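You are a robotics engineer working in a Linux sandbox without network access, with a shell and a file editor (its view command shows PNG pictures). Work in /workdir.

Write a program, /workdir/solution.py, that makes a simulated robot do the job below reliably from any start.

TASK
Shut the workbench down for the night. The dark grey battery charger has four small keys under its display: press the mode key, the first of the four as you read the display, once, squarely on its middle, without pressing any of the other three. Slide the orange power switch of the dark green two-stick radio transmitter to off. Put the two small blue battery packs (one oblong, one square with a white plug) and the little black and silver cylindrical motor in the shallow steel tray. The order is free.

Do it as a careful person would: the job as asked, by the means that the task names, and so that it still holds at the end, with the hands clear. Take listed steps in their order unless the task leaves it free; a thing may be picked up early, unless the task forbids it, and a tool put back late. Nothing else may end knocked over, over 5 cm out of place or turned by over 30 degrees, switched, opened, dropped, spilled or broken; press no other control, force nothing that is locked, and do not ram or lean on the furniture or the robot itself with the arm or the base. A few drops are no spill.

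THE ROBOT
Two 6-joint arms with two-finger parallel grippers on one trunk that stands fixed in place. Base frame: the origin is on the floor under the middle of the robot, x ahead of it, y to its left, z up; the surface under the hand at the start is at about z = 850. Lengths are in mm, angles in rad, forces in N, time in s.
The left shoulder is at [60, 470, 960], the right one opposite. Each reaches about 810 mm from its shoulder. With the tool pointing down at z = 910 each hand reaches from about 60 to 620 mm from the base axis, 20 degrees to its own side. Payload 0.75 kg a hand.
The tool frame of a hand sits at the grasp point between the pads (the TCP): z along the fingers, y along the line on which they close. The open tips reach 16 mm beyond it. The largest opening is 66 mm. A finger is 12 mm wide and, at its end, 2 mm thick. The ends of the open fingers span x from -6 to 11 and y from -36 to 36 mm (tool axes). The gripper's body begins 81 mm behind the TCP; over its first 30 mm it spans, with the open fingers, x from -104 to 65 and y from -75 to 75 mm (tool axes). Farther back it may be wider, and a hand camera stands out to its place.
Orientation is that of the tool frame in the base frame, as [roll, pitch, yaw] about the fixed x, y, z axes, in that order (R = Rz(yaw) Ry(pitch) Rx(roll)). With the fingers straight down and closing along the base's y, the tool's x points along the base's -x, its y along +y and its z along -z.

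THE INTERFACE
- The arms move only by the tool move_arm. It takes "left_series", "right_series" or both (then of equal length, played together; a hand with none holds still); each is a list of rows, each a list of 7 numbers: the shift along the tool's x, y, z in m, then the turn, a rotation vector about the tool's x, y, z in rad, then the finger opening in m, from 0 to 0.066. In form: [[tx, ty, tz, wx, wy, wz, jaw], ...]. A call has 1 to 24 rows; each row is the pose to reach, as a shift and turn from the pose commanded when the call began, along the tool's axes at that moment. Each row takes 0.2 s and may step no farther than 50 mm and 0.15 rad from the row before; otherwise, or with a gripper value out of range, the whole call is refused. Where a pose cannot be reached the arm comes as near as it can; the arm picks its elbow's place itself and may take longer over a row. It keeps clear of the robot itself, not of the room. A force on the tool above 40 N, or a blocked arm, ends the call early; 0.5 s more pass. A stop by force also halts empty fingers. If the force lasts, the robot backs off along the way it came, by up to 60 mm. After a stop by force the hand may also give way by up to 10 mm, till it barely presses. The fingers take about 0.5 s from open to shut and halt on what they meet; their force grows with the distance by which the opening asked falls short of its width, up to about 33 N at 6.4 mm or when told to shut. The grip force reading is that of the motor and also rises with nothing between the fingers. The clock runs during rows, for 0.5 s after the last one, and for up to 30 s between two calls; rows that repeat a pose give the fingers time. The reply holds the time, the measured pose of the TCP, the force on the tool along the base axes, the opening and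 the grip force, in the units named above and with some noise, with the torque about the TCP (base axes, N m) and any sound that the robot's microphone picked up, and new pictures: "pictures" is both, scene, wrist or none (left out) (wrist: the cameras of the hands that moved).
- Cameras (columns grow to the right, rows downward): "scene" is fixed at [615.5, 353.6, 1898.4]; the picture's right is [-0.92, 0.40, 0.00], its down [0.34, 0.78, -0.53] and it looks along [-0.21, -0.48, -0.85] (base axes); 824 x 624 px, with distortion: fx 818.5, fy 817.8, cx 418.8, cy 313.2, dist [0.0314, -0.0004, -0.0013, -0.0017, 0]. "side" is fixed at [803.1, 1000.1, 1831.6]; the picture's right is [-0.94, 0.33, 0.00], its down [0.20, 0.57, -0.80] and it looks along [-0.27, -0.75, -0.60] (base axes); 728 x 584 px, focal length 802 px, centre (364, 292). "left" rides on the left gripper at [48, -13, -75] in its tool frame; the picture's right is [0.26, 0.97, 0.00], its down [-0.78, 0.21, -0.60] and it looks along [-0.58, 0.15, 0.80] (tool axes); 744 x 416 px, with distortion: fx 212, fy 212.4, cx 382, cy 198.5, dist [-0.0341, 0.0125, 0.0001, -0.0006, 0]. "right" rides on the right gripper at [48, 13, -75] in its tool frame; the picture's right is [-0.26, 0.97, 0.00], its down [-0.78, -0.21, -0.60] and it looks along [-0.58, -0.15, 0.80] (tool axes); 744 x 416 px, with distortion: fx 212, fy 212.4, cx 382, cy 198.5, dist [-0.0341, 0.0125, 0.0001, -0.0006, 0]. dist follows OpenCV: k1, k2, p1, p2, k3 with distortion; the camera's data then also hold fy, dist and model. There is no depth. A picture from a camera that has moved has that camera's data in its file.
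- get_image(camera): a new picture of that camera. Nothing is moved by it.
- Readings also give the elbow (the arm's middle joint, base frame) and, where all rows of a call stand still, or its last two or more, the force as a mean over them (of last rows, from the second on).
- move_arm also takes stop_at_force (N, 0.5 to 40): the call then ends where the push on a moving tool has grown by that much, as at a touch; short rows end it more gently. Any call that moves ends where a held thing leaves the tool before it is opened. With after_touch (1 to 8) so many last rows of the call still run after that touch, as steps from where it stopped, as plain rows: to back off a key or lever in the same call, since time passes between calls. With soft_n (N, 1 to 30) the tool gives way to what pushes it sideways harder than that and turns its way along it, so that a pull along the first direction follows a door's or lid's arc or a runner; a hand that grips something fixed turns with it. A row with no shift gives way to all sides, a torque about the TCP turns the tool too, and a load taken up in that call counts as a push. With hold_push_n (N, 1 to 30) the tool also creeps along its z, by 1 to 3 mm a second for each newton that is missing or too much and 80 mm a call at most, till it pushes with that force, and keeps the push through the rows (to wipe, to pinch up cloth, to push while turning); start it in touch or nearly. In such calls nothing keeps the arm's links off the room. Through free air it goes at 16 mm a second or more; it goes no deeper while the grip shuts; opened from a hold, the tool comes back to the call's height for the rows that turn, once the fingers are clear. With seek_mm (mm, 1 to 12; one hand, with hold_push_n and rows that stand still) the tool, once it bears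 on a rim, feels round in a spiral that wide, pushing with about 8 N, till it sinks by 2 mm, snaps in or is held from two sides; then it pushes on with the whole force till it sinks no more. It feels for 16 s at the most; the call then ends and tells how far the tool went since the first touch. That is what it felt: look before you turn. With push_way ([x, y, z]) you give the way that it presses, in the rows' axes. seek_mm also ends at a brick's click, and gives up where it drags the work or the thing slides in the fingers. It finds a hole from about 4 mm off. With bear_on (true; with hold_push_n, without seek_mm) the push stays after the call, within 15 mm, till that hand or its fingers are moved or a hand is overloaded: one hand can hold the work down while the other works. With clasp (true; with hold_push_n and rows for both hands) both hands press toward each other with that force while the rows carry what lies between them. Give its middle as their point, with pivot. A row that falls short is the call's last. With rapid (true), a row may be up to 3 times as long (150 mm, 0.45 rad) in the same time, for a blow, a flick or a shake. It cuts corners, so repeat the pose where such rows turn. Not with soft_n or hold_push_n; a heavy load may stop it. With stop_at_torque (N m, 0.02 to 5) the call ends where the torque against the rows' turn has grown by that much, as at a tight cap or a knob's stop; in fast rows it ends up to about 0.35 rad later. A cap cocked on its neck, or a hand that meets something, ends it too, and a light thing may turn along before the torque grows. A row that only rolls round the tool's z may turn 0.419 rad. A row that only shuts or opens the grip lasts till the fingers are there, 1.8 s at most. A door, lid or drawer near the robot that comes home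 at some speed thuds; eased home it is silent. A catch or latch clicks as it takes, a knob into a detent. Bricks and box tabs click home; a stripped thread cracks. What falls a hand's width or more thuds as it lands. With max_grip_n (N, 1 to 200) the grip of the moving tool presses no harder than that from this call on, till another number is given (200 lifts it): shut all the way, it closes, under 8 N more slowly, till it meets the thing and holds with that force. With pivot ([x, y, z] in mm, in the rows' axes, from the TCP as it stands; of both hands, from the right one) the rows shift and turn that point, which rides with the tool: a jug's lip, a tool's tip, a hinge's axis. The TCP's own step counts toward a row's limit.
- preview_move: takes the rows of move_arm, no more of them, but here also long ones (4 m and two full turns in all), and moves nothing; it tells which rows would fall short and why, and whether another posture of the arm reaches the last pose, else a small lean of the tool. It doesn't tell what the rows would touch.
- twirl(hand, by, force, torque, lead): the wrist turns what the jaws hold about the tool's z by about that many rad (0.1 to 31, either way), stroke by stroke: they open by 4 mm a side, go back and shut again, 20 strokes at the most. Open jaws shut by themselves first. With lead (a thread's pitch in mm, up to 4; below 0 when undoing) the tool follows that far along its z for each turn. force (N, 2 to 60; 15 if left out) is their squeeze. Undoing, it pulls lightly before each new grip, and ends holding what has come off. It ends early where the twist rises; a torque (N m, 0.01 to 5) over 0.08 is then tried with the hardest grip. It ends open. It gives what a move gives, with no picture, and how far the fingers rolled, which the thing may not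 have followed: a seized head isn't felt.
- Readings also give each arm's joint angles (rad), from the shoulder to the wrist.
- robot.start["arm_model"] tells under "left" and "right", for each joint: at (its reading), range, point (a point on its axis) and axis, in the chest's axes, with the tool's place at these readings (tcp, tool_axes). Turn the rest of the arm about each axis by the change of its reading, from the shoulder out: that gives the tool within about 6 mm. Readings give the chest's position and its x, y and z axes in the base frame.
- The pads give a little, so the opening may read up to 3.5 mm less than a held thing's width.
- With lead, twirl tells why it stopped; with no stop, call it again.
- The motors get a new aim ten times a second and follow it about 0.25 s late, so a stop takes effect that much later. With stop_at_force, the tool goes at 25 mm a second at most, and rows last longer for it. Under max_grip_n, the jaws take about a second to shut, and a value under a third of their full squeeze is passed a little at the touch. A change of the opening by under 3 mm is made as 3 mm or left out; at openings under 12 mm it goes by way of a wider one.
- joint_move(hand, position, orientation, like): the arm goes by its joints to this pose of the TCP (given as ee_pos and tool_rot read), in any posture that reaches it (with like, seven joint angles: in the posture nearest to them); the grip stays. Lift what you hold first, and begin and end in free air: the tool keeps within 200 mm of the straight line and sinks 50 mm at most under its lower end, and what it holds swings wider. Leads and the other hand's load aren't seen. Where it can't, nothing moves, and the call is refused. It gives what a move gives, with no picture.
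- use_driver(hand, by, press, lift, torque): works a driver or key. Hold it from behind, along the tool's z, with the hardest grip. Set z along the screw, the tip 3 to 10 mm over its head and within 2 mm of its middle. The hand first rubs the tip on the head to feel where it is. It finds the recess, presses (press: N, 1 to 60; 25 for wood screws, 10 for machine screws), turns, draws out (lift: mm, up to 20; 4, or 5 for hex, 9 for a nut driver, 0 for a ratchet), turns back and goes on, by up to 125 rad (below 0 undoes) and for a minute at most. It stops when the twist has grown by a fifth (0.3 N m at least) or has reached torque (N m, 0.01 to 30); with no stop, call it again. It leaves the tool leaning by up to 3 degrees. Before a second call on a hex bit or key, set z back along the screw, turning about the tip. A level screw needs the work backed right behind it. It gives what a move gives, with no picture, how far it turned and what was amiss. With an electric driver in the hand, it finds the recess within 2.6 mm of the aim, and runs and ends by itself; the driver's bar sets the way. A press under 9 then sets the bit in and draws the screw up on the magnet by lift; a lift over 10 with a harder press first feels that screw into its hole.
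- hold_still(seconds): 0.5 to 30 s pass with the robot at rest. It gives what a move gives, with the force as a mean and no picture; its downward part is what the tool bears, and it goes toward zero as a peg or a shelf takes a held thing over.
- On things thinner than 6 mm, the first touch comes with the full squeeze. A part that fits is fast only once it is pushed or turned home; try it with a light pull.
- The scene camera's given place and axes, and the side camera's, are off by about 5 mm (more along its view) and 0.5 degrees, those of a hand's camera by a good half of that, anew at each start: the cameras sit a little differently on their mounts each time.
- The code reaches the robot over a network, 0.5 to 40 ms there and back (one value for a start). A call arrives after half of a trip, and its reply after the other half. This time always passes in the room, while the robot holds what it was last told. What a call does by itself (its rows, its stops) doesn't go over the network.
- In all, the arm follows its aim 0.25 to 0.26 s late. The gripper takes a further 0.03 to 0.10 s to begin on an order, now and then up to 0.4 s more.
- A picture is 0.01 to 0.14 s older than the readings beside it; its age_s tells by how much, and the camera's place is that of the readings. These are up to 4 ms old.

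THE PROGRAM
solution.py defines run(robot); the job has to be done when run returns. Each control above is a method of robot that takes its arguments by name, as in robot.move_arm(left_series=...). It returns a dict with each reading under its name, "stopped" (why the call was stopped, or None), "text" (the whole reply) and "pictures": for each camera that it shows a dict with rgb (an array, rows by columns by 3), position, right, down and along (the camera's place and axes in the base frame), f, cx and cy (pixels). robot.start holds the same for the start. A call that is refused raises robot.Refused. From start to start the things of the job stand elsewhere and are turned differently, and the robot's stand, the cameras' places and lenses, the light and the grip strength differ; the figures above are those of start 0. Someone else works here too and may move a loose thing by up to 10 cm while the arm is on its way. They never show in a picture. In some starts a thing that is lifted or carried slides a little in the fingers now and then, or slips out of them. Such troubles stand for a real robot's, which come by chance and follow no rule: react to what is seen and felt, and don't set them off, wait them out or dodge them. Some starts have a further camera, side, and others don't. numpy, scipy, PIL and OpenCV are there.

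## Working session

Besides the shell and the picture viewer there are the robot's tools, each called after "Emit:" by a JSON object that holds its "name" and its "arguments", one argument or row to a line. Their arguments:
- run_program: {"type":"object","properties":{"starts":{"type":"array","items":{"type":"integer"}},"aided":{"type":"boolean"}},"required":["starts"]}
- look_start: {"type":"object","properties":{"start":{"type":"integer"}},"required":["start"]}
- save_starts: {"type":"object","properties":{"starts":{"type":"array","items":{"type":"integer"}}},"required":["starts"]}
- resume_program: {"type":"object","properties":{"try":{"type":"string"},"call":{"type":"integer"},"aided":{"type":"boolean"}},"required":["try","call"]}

Start 0 reads:
t: 0.0
left_ee_pos: [397.1, 470.0, 1117.2]
left_tool_rot: [3.14, -0.009, -3.14]
left_contact_force: [-0.5, 0.1, -1.3]
left_ft_torque: [0.03, 0.01, 0.02]
left_opening: 65.9
left_grip_force: 0.1
left_joint angles: [0.002, -0.051, 0.0, 1.44, -0.002, 1.765, 0.002]
left_elbow: [104.3, 470.0, 1263.0]
right_ee_pos: [304.5, -287.4, 1121.9]
right_tool_rot: [-3.138, -0.007, 3.142]
right_contact_force: [-0.4, 0.7, 0.1]
right_ft_torque: [-0.04, 0.04, -0.03]
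right_opening: 65.9
right_grip_force: 0.1
right_joint angles: [0.641, -0.157, 0.0, 1.541, 0.002, 1.766, 0.639]
right_elbow: [68.9, -462.9, 1265.9]
chest position: [0.1, 0.1, 960.0]
chest axes: [[1.0, 0.0, 0.0], [0.0, 1.0, 0.0], [0.0, 0.0, 1.0]]
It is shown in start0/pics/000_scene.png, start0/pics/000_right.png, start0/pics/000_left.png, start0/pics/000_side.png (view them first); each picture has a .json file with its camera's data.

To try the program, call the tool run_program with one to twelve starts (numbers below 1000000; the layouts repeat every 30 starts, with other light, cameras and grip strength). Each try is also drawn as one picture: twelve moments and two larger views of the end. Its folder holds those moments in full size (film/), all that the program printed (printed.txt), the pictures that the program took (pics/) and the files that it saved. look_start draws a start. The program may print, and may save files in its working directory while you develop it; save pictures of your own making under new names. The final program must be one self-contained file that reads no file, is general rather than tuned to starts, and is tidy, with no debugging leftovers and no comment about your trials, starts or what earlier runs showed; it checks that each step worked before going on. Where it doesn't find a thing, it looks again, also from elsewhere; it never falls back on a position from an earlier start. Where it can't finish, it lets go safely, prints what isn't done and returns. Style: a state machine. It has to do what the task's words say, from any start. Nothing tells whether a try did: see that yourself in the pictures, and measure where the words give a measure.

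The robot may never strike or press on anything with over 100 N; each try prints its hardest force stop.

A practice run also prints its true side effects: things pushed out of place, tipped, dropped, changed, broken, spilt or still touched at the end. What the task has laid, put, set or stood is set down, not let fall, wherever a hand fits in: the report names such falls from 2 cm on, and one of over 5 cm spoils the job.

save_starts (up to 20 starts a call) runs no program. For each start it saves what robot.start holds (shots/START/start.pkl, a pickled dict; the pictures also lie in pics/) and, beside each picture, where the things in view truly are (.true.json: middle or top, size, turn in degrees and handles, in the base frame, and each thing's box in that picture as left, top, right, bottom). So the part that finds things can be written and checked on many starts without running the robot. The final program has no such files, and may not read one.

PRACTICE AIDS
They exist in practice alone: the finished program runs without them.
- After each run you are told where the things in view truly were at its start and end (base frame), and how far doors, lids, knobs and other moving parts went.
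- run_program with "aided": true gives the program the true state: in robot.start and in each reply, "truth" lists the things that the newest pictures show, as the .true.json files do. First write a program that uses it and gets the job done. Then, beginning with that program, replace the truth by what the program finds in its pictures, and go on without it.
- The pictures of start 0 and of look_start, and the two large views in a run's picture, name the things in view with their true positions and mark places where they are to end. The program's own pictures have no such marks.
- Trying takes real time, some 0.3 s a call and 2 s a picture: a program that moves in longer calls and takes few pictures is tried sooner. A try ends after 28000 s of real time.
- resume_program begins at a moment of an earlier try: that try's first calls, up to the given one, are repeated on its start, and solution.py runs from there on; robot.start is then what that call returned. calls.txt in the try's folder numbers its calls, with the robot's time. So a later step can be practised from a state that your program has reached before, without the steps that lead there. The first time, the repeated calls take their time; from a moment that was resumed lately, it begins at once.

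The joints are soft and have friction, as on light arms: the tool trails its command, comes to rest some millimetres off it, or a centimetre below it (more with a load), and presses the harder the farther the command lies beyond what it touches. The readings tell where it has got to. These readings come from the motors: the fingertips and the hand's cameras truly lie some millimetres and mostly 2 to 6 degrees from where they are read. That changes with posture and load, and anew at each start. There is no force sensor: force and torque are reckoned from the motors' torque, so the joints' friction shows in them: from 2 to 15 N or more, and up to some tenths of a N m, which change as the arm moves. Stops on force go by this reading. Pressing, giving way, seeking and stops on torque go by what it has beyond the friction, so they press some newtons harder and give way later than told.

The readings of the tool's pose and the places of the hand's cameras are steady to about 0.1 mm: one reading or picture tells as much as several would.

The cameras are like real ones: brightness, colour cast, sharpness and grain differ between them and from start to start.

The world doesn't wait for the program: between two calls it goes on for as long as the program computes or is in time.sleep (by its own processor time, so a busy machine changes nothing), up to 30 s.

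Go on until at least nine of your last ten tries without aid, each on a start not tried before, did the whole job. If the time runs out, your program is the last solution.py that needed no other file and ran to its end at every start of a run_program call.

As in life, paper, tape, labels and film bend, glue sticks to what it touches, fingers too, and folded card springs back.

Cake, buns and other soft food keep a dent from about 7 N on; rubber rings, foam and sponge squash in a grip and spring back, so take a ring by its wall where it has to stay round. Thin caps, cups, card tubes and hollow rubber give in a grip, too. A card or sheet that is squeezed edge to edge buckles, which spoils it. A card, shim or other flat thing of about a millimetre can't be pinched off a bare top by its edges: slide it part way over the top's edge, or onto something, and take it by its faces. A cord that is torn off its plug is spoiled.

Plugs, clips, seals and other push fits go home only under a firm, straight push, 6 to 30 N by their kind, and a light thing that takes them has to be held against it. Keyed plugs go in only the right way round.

```bash
cd /workdir; ls -laR . | head -50; cat start0/pics/*.json; python3 --version; nproc; free -g; pip list 2>/dev/null
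```

```text
.:
total 16
drwxr-xr-x  4 agent agent 4096 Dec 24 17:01 .
drwxr-xr-x 22 root  root  4096 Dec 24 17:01 ..
drwxr-xr-x  2 agent agent 4096 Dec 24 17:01 pics
drwxr-xr-x  3 agent agent 4096 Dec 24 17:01 start0

./pics:
total 8
drwxr-xr-x 2 agent agent 4096 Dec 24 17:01 .
drwxr-xr-x 4 agent agent 4096 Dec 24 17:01 ..

./start0:
total 12
drwxr-xr-x 3 agent agent 4096 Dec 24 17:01 .
drwxr-xr-x 4 agent agent 4096 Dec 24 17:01 ..
drwxr-xr-x 2 agent agent 4096 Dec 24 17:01 pics

./start0/pics:
total 2196
drwxr-xr-x 2 agent agent   4096 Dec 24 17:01 .
drwxr-xr-x 3 agent agent   4096 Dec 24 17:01 ..
-rw-r--r-- 1 agent agent    274 Jan  1  1970 000_left.json
-rw-r--r-- 1 agent agent 333715 Jan  1  1970 000_left.png
-rw-r--r-- 1 agent agent    276 Jan  1  1970 000_right.json
-rw-r--r-- 1 agent agent 368635 Jan  1  1970 000_right.png
-rw-r--r-- 1 agent agent    274 Jan  1  1970 000_scene.json
-rw-r--r-- 1 agent agent 803475 Jan  1  1970 000_scene.png
-rw-r--r-- 1 agent agent    194 Jan  1  1970 000_side.json
-rw-r--r-- 1 agent agent 710888 Jan  1  1970 000_side.png
{"position": [350.7, 456.5, 1192.0], "right": [-0.2583, 0.9661, 0.0035], "down": [0.7806, 0.2066, 0.5899], "along": [0.5691, 0.155, -0.8075], "f": 212.0, "cx": 382.0, "cy": 198.5, "fy": 212.4, "dist": [-0.0341, 0.0125, 0.0001, -0.0006, 0], "model": "radial", "age_s": 0.027}{"position": [257.7, -274.0, 1196.4], "right": [0.2543, 0.9671, -0.0041], "down": [0.7793, -0.2025, 0.593], "along": [0.5727, -0.154, -0.8052], "f": 212.0, "cx": 382.0, "cy": 198.5, "fy": 212.4, "dist": [-0.0341, 0.0125, 0.0001, -0.0006, 0], "model": "radial", "age_s": 0.035}{"position": [615.5, 353.6, 1898.4], "right": [-0.9167, 0.3996, 0.0], "down": [0.3399, 0.7799, -0.5256], "along": [-0.21, -0.4818, -0.8507], "f": 818.5, "cx": 418.8, "cy":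 313.2, "fy": 817.8, "dist": [0.0314, -0.0004, -0.0013, -0.0017, 0], "model": "radial", "age_s": 0.096}{"position": [803.1, 1000.1, 1831.6], "right": [-0.9431, 0.3326, 0.0], "down": [0.2003, 0.5678, -0.7984], "along": [-0.2656, -0.753, -0.6021], "f": 802.3, "cx": 364.0, "cy": 292.0, "age_s": 0.1}Python 3.13.15
2
               total        used        free      shared  buff/cache   available
Mem:               3           0           3           0           0           3
Swap:              0           0           0
```

View /workdir/start0/pics/000_scene.png

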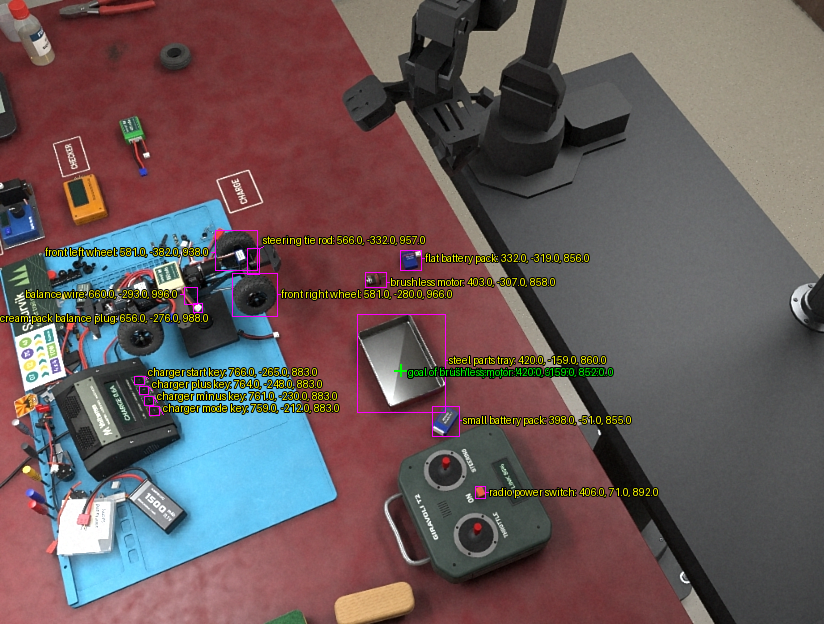

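View /workdir/start0/pics/000_right.png

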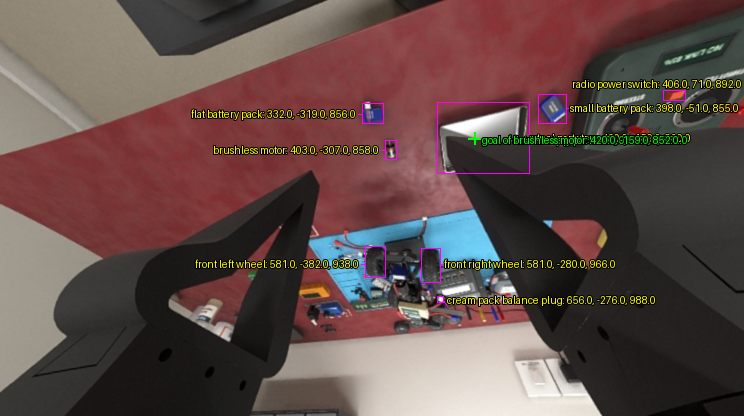

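View /workdir/start0/pics/000_left.png

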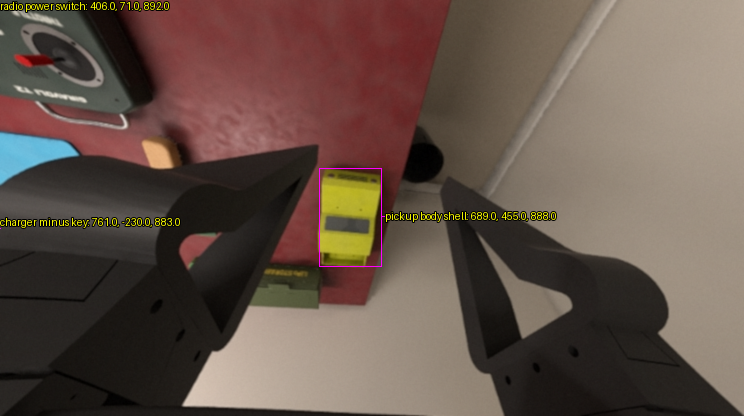

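View /workdir/start0/pics/000_side.png

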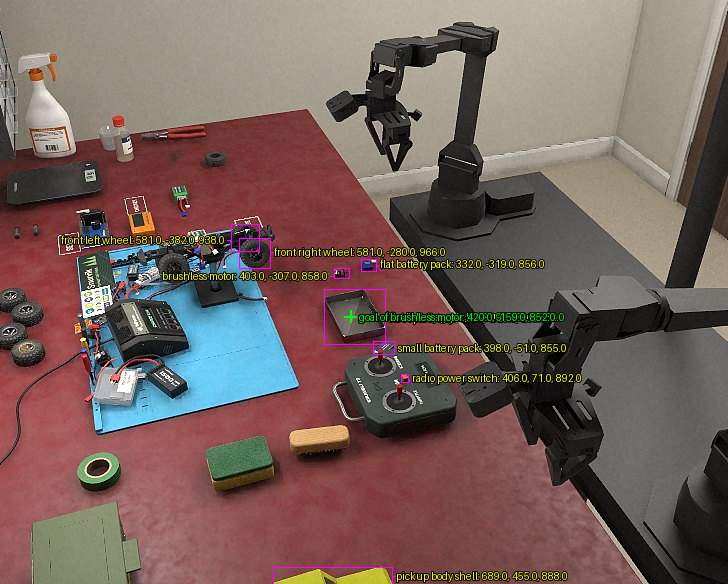

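Emit:
{"name": "save_starts", "arguments": {
  "starts": [0,1,2,3,4,5,6,7,8,9,10,11,12,13,14,15,16,17,18,19]
}}

```text
shots/0: start.pkl, pics/000_scene.true.json, pics/000_right.true.json, pics/000_left.true.json, pics/000_side.true.json
shots/1: start.pkl, pics/000_scene.true.json, pics/000_right.true.json, pics/000_left.true.json, pics/000_side.true.json
shots/2: start.pkl, pics/000_scene.true.json, pics/000_right.true.json, pics/000_left.true.json, pics/000_side.true.json
shots/3: start.pkl, pics/000_scene.true.json, pics/000_right.true.json, pics/000_left.true.json, pics/000_side.true.json
shots/4: start.pkl, pics/000_scene.true.json, pics/000_right.true.json, pics/000_left.true.json, pics/000_side.true.json
shots/5: start.pkl, pics/000_scene.true.json, pics/000_right.true.json, pics/000_left.true.json, pics/000_side.true.json
shots/6: start.pkl, pics/000_scene.true.json, pics/000_right.true.json, pics/000_left.true.json, pics/000_side.true.json
shots/7: start.pkl, pics/000_scene.true.json, pics/000_right.true.json, pics/000_left.true.json, pics/000_side.true.json
shots/8: start.pkl, pics/000_scene.true.json, pics/000_right.true.json, pics/000_left.true.json, pics/000_side.true.json
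shots/9: start.pkl, pics/000_scene.true.json, pics/000_right.true.json, pics/000_left.true.json, pics/000_side.true.json
shots/10: start.pkl, pics/000_scene.true.json, pics/000_right.true.json, pics/000_left.true.json, pics/000_side.true.json
shots/11: start.pkl, pics/000_scene.true.json, pics/000_right.true.json, pics/000_left.true.json, pics/000_side.true.json
shots/12: start.pkl, pics/000_scene.true.json, pics/000_right.true.json, pics/000_left.true.json, pics/000_side.true.json
shots/13: start.pkl, pics/000_scene.true.json, pics/000_right.true.json, pics/000_left.true.json, pics/000_side.true.json
shots/14: start.pkl, pics/000_scene.true.json, pics/000_right.true.json, pics/000_left.true.json, pics/000_side.true.json
shots/15: start.pkl, pics/000_scene.true.json, pics/000_right.true.json, pics/000_left.true.json, pics/000_side.true.json
shots/16: start.pkl, pics/000_scene.true.json, pics/000_right.true.json, pics/000_left.true.json, pics/000_side.true.json
shots/17: start.pkl, pics/000_scene.true.json, pics/000_right.true.json, pics/000_left.true.json, pics/000_side.true.json
shots/18: start.pkl, pics/000_scene.true.json, pics/000_right.true.json, pics/000_left.true.json, pics/000_side.true.json
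shots/19: start.pkl, pics/000_scene.true.json, pics/000_right.true.json, pics/000_left.true.json, pics/000_side.true.json
```

```bash
cd /workdir; ls -R shots | head -40; python3 -c "
import numpy, scipy, cv2, PIL
print(numpy.__version__, scipy.__version__, cv2.__version__, PIL.__version__)
"; python3 -c "import matplotlib; print(matplotlib.__version__)"; python3 -c "import torch"; python3 -c "import sklearn"; which gcc g++ cc; python3 -c "help('modules')" 2>/dev/null | head -100
```

```text
shots:
0
1
10
11
12
13
14
15
16
17
18
19
2
3
4
5
6
7
8
9

shots/0:
pics
start.pkl

shots/0/pics:
000_left.json
000_left.png
000_left.true.json
000_right.json
000_right.png
000_right.true.json
000_scene.json
000_scene.png
000_scene.true.json
000_side.json
000_side.png
000_side.true.json

2.3.5 1.16.1 4.12.0 12.3.0

Please wait a moment while I gather a list of all available modules...

OpenGL              _stat               fcntl               readline
PIL                 _statistics         filecmp             reprlib
__future__          _string             fileinput           resource
__hello__           _strptime           fnmatch             rlcompleter
__phello__          _struct             fractions           robot_link
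_abc                _suggestions        fsspec              runpy
_aix_support        _symtable           ftplib              sched
_android_support    _sysconfig          functools           scipy
_apple_support      _sysconfigdata__linux_x86_64-linux-gnu gc                  secrets
_ast                _testbuffer         genericpath         select
_asyncio            _testcapi           getopt              selectors
_bisect             _testclinic         getpass             shelve
_blake2             _testclinic_limited gettext             shlex
_bz2                _testexternalinspection glfw                shutil
_codecs             _testimportmultiple glob                signal
_codecs_cn          _testinternalcapi   graphlib            site
_codecs_hk          _testlimitedcapi    grp                 smtplib
_codecs_iso2022     _testmultiphase     gzip                socket
_codecs_jp          _testsinglephase    hashlib             socketserver
_codecs_kr          _thread             heapq               sqlite3
_codecs_tw          _threading_local    hmac                sre_compile
_collections        _tokenize           html                sre_constants
_collections_abc    _tracemalloc        http                sre_parse
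_colorize           _typing             idlelib             ssl
_compat_pickle      _uuid               imaplib             stat
_compression        _warnings           importlib           statistics
_contextvars        _weakref            importlib_resources string
_csv                _weakrefset         inspect             stringprep
_ctypes             _xxtestfuzz         io                  struct
_ctypes_test        _zoneinfo           ipaddress           subprocess
_curses             abc                 itertools           symtable
_curses_panel       absl                json                sys
_datetime           antigravity         keyword             sysconfig
_dbm                argparse            linecache           syslog
_decimal            array               locale              tabnanny
_elementtree        ast                 logging             tarfile
_functools          asyncio             lzma                tempfile
_gdbm               atexit              mailbox             termios
_hashlib            base64              marshal             test
_heapq              bdb                 math                textwrap
_imp                binascii            mimetypes           this
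_interpchannels     bisect              mmap                threading
_interpqueues       builtins            modulefinder        time
_interpreters       bz2                 mujoco              timeit
_io                 cProfile            multiprocessing     tkinter
_ios_support        calendar            netrc               token
_json               cmath               ntpath              tokenize
_locale             cmd                 nturl2path          tomllib
_lsprof             code                numbers             trace
_lzma               codecs              numpy               traceback
_markupbase         codeop              opcode              tracemalloc
_md5                collections         operator            tty
_multibytecodec     colorsys            optparse            turtle
_multiprocessing    compileall          os                  turtledemo
_opcode             concurrent          pathlib             types
_opcode_metadata    configparser        pdb                 typing
_operator           contextlib          pickle              typing_extensions
_osx_support        contextvars         pickletools         unicodedata
_pickle             copy                pkgutil             unittest
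_posixshmem         copyreg             platform            urllib
_posixsubprocess    csv                 plistlib            uuid
_py_abc             ctypes              poplib              venv
_pydatetime         curses              posix               warnings
_pydecimal          cv2                 posixpath           wave
_pyio               dataclasses         pprint              weakref
_pylong             datetime            profile             webbrowser
_pyrepl             dbm                 pstats              wsgiref
_queue              decimal             pty                 xml
_random             difflib             pwd                 xmlrpc
_sha1               dis                 py_compile          xxlimited
_sha2               doctest             pyclbr              xxlimited_35
_sha3               email               pydoc               xxsubtype
_signal             encodings           pydoc_data          zipapp
_sitebuiltins       ensurepip           pyexpat             zipfile
_socket             enum                queue               zipimport
_sqlite3            errno               quopri              zipp
_sre                etils               random              zlib
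_ssl                faulthandler        re                  zoneinfo

Enter any module name to get more help.  Or, type "modules spam" to search
for modules whose name or summary contain the string "spam".
Traceback (most recent call last):
  File "<string>", line 1, in <module>
    import matplotlib; print(matplotlib.__version__)
    ^^^^^^^^^^^^^^^^^
ModuleNotFoundError: No module named 'matplotlib'
Traceback (most recent call last):
  File "<string>", line 1, in <module>
    import torch
ModuleNotFoundError: No module named 'torch'
Traceback (most recent call last):
  File "<string>", line 1, in <module>
    import sklearn
ModuleNotFoundError: No module named 'sklearn'
which: no gcc in (/usr/local/sbin:/usr/local/bin:/usr/sbin:/usr/bin:/sbin:/bin)
which: no g++ in (/usr/local/sbin:/usr/local/bin:/usr/sbin:/usr/bin:/sbin:/bin)
which: no cc in (/usr/local/sbin:/usr/local/bin:/usr/sbin:/usr/bin:/sbin:/bin)
```

```bash
cd /workdir; cat shots/0/pics/000_scene.true.json; echo; python3 -c "
import pickle
s=pickle.load(open('shots/0/start.pkl','rb'))
for k,v in s.items():
    if k=='pictures':
        for c,p in v.items(): print(c,{a:(b if a!='rgb' else b.shape) for a,b in p.items()})
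    else: print(k,repr(v))
"
```

```text
{"time_s": 0.0, "things": [{"name": "charger mode key", "centre": [759.0, -212.0, 883.0], "handles": [[758.0, -212.0, 885.0]], "moves": "slides", "axis": [0.43, 0.06, -0.9], "now": -0.0, "shut_open": [0.0, 1.0], "box": [149, 406, 159, 415]}, {"name": "radio power switch", "centre": [406.0, 71.0, 892.0], "handles": [[406.0, 71.0, 894.0]], "moves": "slides", "axis": [1.0, 0.0, 0.0], "now": 10.0, "shut_open": [0.0, 10.0], "box": [475, 486, 485, 498]}, {"name": "flat battery pack", "centre": [332.0, -319.0, 856.0], "size": [30.0, 31.0, 13.0], "yaw": 83.0, "tilt": 0, "foot_top_z": [850.0, 863.0], "box": [400, 250, 421, 270]}, {"name": "steel parts tray", "top": [420.0, -159.0, 852.0], "size": [108.0, 66.0], "yaw": -90.0}, {"name": "small battery pack", "centre": [398.0, -51.0, 855.0], "size": [38.0, 23.0, 10.0], "yaw": -146.0, "tilt": 0, "foot_top_z": [850.0, 860.0], "box": [432, 406, 459, 436]}, {"name": "brushless motor", "centre": [403.0, -307.0, 858.0], "size": [16.0, 21.0, 15.0], "yaw": 85.0, "tilt": 1, "foot_top_z": [850.0, 865.0], "box": [365, 272, 386, 287]}, {"name": "charger minus key", "centre": [761.0, -230.0, 883.0], "handles": [[760.0, -230.0, 885.0]], "moves": "slides", "axis": [0.43, 0.06, -0.9], "now": -0.0, "shut_open": [0.0, 1.0], "box": [144, 396, 153, 405]}, {"name": "charger plus key", "centre": [764.0, -248.0, 883.0], "handles": [[763.0, -248.0, 885.0]], "moves": "slides", "axis": [0.43, 0.06, -0.9], "now": -0.0, "shut_open": [0.0, 1.0], "box": [139, 386, 148, 394]}, {"name": "charger start key", "centre": [766.0, -265.0, 883.0], "handles": [[766.0, -266.0, 885.0]], "moves": "slides", "axis": [0.43, 0.06, -0.9], "now": -0.0, "shut_open": [0.0, 1.0], "box": [134, 376, 144, 384]}, {"name": "steering tie rod", "centre":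 [566.0, -332.0, 957.0], "moves": "turns", "axis": [0.0, -0.26, 0.97], "pivot": [566.0, -368.0, 948.0], "now": -0.0, "shut_open": [0.0, 30.0], "box": [247, 248, 259, 274]}, {"name": "front right wheel", "centre": [581.0, -280.0, 966.0], "moves": "turns", "axis": [0.0, -0.97, -0.26], "pivot": [581.0, -280.0, 966.0], "now": -0.0, "shut_open": [0.0, 360.0], "box": [232, 273, 277, 316]}, {"name": "steel parts tray", "centre": [420.0, -159.0, 860.0], "size": [130.0, 85.0, 20.0], "yaw": -90.0, "tilt": 0, "foot_top_z": [850.0, 870.0], "box": [357, 314, 445, 412]}, {"name": "front left wheel", "centre": [581.0, -382.0, 938.0], "moves": "turns", "axis": [0.0, -0.97, -0.26], "pivot": [581.0, -382.0, 938.0], "now": -0.0, "shut_open": [0.0, 360.0], "box": [215, 230, 257, 270]}, {"name": "pickup body shell", "centre": [689.0, 455.0, 888.0], "size": [104.0, 250.0, 77.0], "yaw": -90.0, "tilt": 0, "foot_top_z": [850.0, 927.0]}, {"name": "cream pack balance plug", "centre": [656.0, -276.0, 988.0], "size": [4.0, 9.0, 8.0], "yaw": -35.0, "tilt": 44, "foot_top_z": [983.0, 993.0], "box": [193, 303, 202, 312]}, {"name": "balance wire", "centre": [660.0, -293.0, 996.0], "corners": [[663.0, -309.0, 996.0], [656.0, -279.0, 990.0], [656.0, -279.0, 990.0], [663.0, -309.0, 996.0]], "top_z": 998.0, "box": [184, 287, 197, 304]}]}
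stopped None
text 't: 0.0\nleft_ee_pos: [397.1, 470.0, 1117.2]\nleft_tool_rot: [3.14, -0.009, -3.14]\nleft_contact_force: [-0.5, 0.1, -1.3]\nleft_ft_torque: [0.03, 0.01, 0.02]\nleft_opening: 65.9\nleft_grip_force: 0.1\nleft_joint angles: [0.002, -0.051, 0.0, 1.44, -0.002, 1.765, 0.002]\nleft_elbow: [104.3, 470.0, 1263.0]\nright_ee_pos: [304.5, -287.4, 1121.9]\nright_tool_rot: [-3.138, -0.007, 3.142]\nright_contact_force: [-0.4, 0.7, 0.1]\nright_ft_torque: [-0.04, 0.04, -0.03]\nright_opening: 65.9\nright_grip_force: 0.1\nright_joint angles: [0.641, -0.157, 0.0, 1.541, 0.002, 1.766, 0.639]\nright_elbow: [68.9, -462.9, 1265.9]\nchest position: [0.1, 0.1, 960.0]\nchest axes: [[1.0, 0.0, 0.0], [0.0, 1.0, 0.0], [0.0, 0.0, 1.0]]'
t 0.0
left_ee_pos [397.1, 470.0, 1117.2]
left_tool_rot [3.14, -0.009, -3.14]
left_contact_force [-0.5, 0.1, -1.3]
left_ft_torque [0.03, 0.01, 0.02]
left_opening 65.9
left_grip_force 0.1
left_joint angles [0.002, -0.051, 0.0, 1.44, -0.002, 1.765, 0.002]
left_elbow [104.3, 470.0, 1263.0]
right_ee_pos [304.5, -287.4, 1121.9]
right_tool_rot [-3.138, -0.007, 3.142]
right_contact_force [-0.4, 0.7, 0.1]
right_ft_torque [-0.04, 0.04, -0.03]
right_opening 65.9
right_grip_force 0.1
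right_joint angles [0.641, -0.157, 0.0, 1.541, 0.002, 1.766, 0.639]
right_elbow [68.9, -462.9, 1265.9]
chest position [0.1, 0.1, 960.0]
chest axes [[1.0, 0.0, 0.0], [0.0, 1.0, 0.0], [0.0, 0.0, 1.0]]
scene {'position': array([ 615.5,  353.6, 1898.4]), 'right': array([-0.9167,  0.3996,  0.    ]), 'down': array([ 0.3399,  0.7799, -0.5256]), 'along': array([-0.21  , -0.4818, -0.8507]), 'f': 818.5, 'cx': 418.8, 'cy': 313.2, 'fy': 817.8, 'dist': array([ 0.0314, -0.0004, -0.0013, -0.0017,  0.    ]), 'model': 'radial', 'age_s': 0.096, 'rgb': (624, 824, 3)}
right {'position': array([ 257.7, -274. , 1196.4]), 'right': array([ 0.2543,  0.9671, -0.0041]), 'down': array([ 0.7793, -0.2025,  0.593 ]), 'along': array([ 0.5727, -0.154 , -0.8052]), 'f': 212.0, 'cx': 382.0, 'cy': 198.5, 'fy': 212.4, 'dist': array([-0.0341,  0.0125,  0.0001, -0.0006,  0.    ]), 'model': 'radial', 'age_s': 0.035, 'rgb': (416, 744, 3)}
left {'position': array([ 350.7,  456.5, 1192. ]), 'right': array([-0.2583,  0.9661,  0.0035]), 'down': array([0.7806, 0.2066, 0.5899]), 'along': array([ 0.5691,  0.155 , -0.8075]), 'f': 212.0, 'cx': 382.0, 'cy': 198.5, 'fy': 212.4, 'dist': array([-0.0341,  0.0125,  0.0001, -0.0006,  0.    ]), 'model': 'radial', 'age_s': 0.027, 'rgb': (416, 744, 3)}
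side {'position': array([ 803.1, 1000.1, 1831.6]), 'right': array([-0.9431,  0.3326,  0.    ]), 'down': array([ 0.2003,  0.5678, -0.7984]), 'along': array([-0.2656, -0.753 , -0.6021]), 'f': 802.3, 'cx': 364.0, 'cy': 292.0, 'age_s': 0.1, 'rgb': (584, 728, 3)}
arm_model {'left': {'at': [0.00122, -0.05131, 0.0, 1.43937, -0.00105, 1.76366, 0.00209], 'range': [[-3.05433, 3.05433], [-1.81514, 1.22173], [0.0, 0.0], [0.03491, 3.10669], [-3.05433, 3.05433], [-1.8326, 2.19911], [-3.05433, 3.05433]], 'point': [[60.0, 470.0, -48.1], [60.0, 470.0, 0.0], [60.0, 470.0, 0.0], [104.1, 469.9, 302.7], [300.8, 469.7, 339.0], [399.1, 469.6, 357.1], [398.0, 469.7, 252.4]], 'axis': [[0.0, 0.0, -1.0], [0.0012, 1.0, 0.0], [0.0, 0.0, 0.0], [0.0012, 1.0, 0.0], [-0.9834, 0.0011, -0.1816], [0.001, 1.0, 0.0011], [0.0103, -0.0011, 0.9999]], 'slides': [False, False, False, False, False, False, False], 'tcp': [397.1, 469.8, 157.4], 'tool_axes': [[-1.0, -0.002, 0.0095], [-0.002, 1.0, 0.0011], [-0.0095, 0.0011, -1.0]]}, 'right': {'at': [0.64071, -0.15743, 0.0, 1.5406, 0.00192, 1.76575, 0.63949], 'range': [[-3.05433, 3.05433], [-1.81514, 1.22173], [0.0, 0.0], [0.03491, 3.10669], [-3.05433, 3.05433], [-1.8326, 2.19911], [-3.05433, 3.05433]], 'point': [[60.0, -470.0, -48.0], [60.0, -470.0, 0.0], [60.0, -470.0, 0.0], [69.5, -462.9, 305.6], [227.0, -345.5, 342.9], [305.7, -286.7, 361.6], [305.0, -287.1, 256.8]], 'axis': [[0.0, 0.0, 1.0], [-0.5978, 0.8016, 0.0], [0.0, 0.0, 0.0], [-0.5978, 0.8016, 0.0], [0.7876, 0.5873, 0.1865], [-0.5981, 0.8014, 0.0018], [-0.007, -0.003, -1.0]], 'slides': [False, False, False, False, False, False, False], 'tcp': [304.4, -287.3, 161.8], 'tool_axes': [[-1.0, -0.0009, 0.0062], [-0.0009, 1.0, -0.0029], [-0.0062, -0.0029, -1.0]]}}
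```

Emit:
{"name": "save_starts", "arguments": {
  "starts": [20,21,22,23,24,25,26,27,28,29,30,31,32,33,34,35,36,37,38,39]
}}

```text
shots/20: start.pkl, pics/000_scene.true.json, pics/000_right.true.json, pics/000_left.true.json, pics/000_side.true.json
shots/21: start.pkl, pics/000_scene.true.json, pics/000_right.true.json, pics/000_left.true.json, pics/000_side.true.json
shots/22: start.pkl, pics/000_scene.true.json, pics/000_right.true.json, pics/000_left.true.json, pics/000_side.true.json
shots/23: start.pkl, pics/000_scene.true.json, pics/000_right.true.json, pics/000_left.true.json, pics/000_side.true.json
shots/24: start.pkl, pics/000_scene.true.json, pics/000_right.true.json, pics/000_left.true.json, pics/000_side.true.json
shots/25: start.pkl, pics/000_scene.true.json, pics/000_right.true.json, pics/000_left.true.json, pics/000_side.true.json
shots/26: start.pkl, pics/000_scene.true.json, pics/000_right.true.json, pics/000_left.true.json, pics/000_side.true.json
shots/27: start.pkl, pics/000_scene.true.json, pics/000_right.true.json, pics/000_left.true.json, pics/000_side.true.json
shots/28: start.pkl, pics/000_scene.true.json, pics/000_right.true.json, pics/000_left.true.json, pics/000_side.true.json
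shots/29: start.pkl, pics/000_scene.true.json, pics/000_right.true.json, pics/000_left.true.json, pics/000_side.true.json
shots/30: start.pkl, pics/000_scene.true.json, pics/000_right.true.json, pics/000_left.true.json, pics/000_side.true.json
shots/31: start.pkl, pics/000_scene.true.json, pics/000_right.true.json, pics/000_left.true.json, pics/000_side.true.json
shots/32: start.pkl, pics/000_scene.true.json, pics/000_right.true.json, pics/000_left.true.json, pics/000_side.true.json
shots/33: start.pkl, pics/000_scene.true.json, pics/000_right.true.json, pics/000_left.true.json, pics/000_side.true.json
shots/34: start.pkl, pics/000_scene.true.json, pics/000_right.true.json, pics/000_left.true.json, pics/000_side.true.json
shots/35: start.pkl, pics/000_scene.true.json, pics/000_right.true.json, pics/000_left.true.json, pics/000_side.true.json
shots/36: start.pkl, pics/000_scene.true.json, pics/000_right.true.json, pics/000_left.true.json, pics/000_side.true.json
shots/37: start.pkl, pics/000_scene.true.json, pics/000_right.true.json, pics/000_left.true.json, pics/000_side.true.json
shots/38: start.pkl, pics/000_scene.true.json, pics/000_right.true.json, pics/000_left.true.json, pics/000_side.true.json
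shots/39: start.pkl, pics/000_scene.true.json, pics/000_right.true.json, pics/000_left.true.json, pics/000_side.true.json
```

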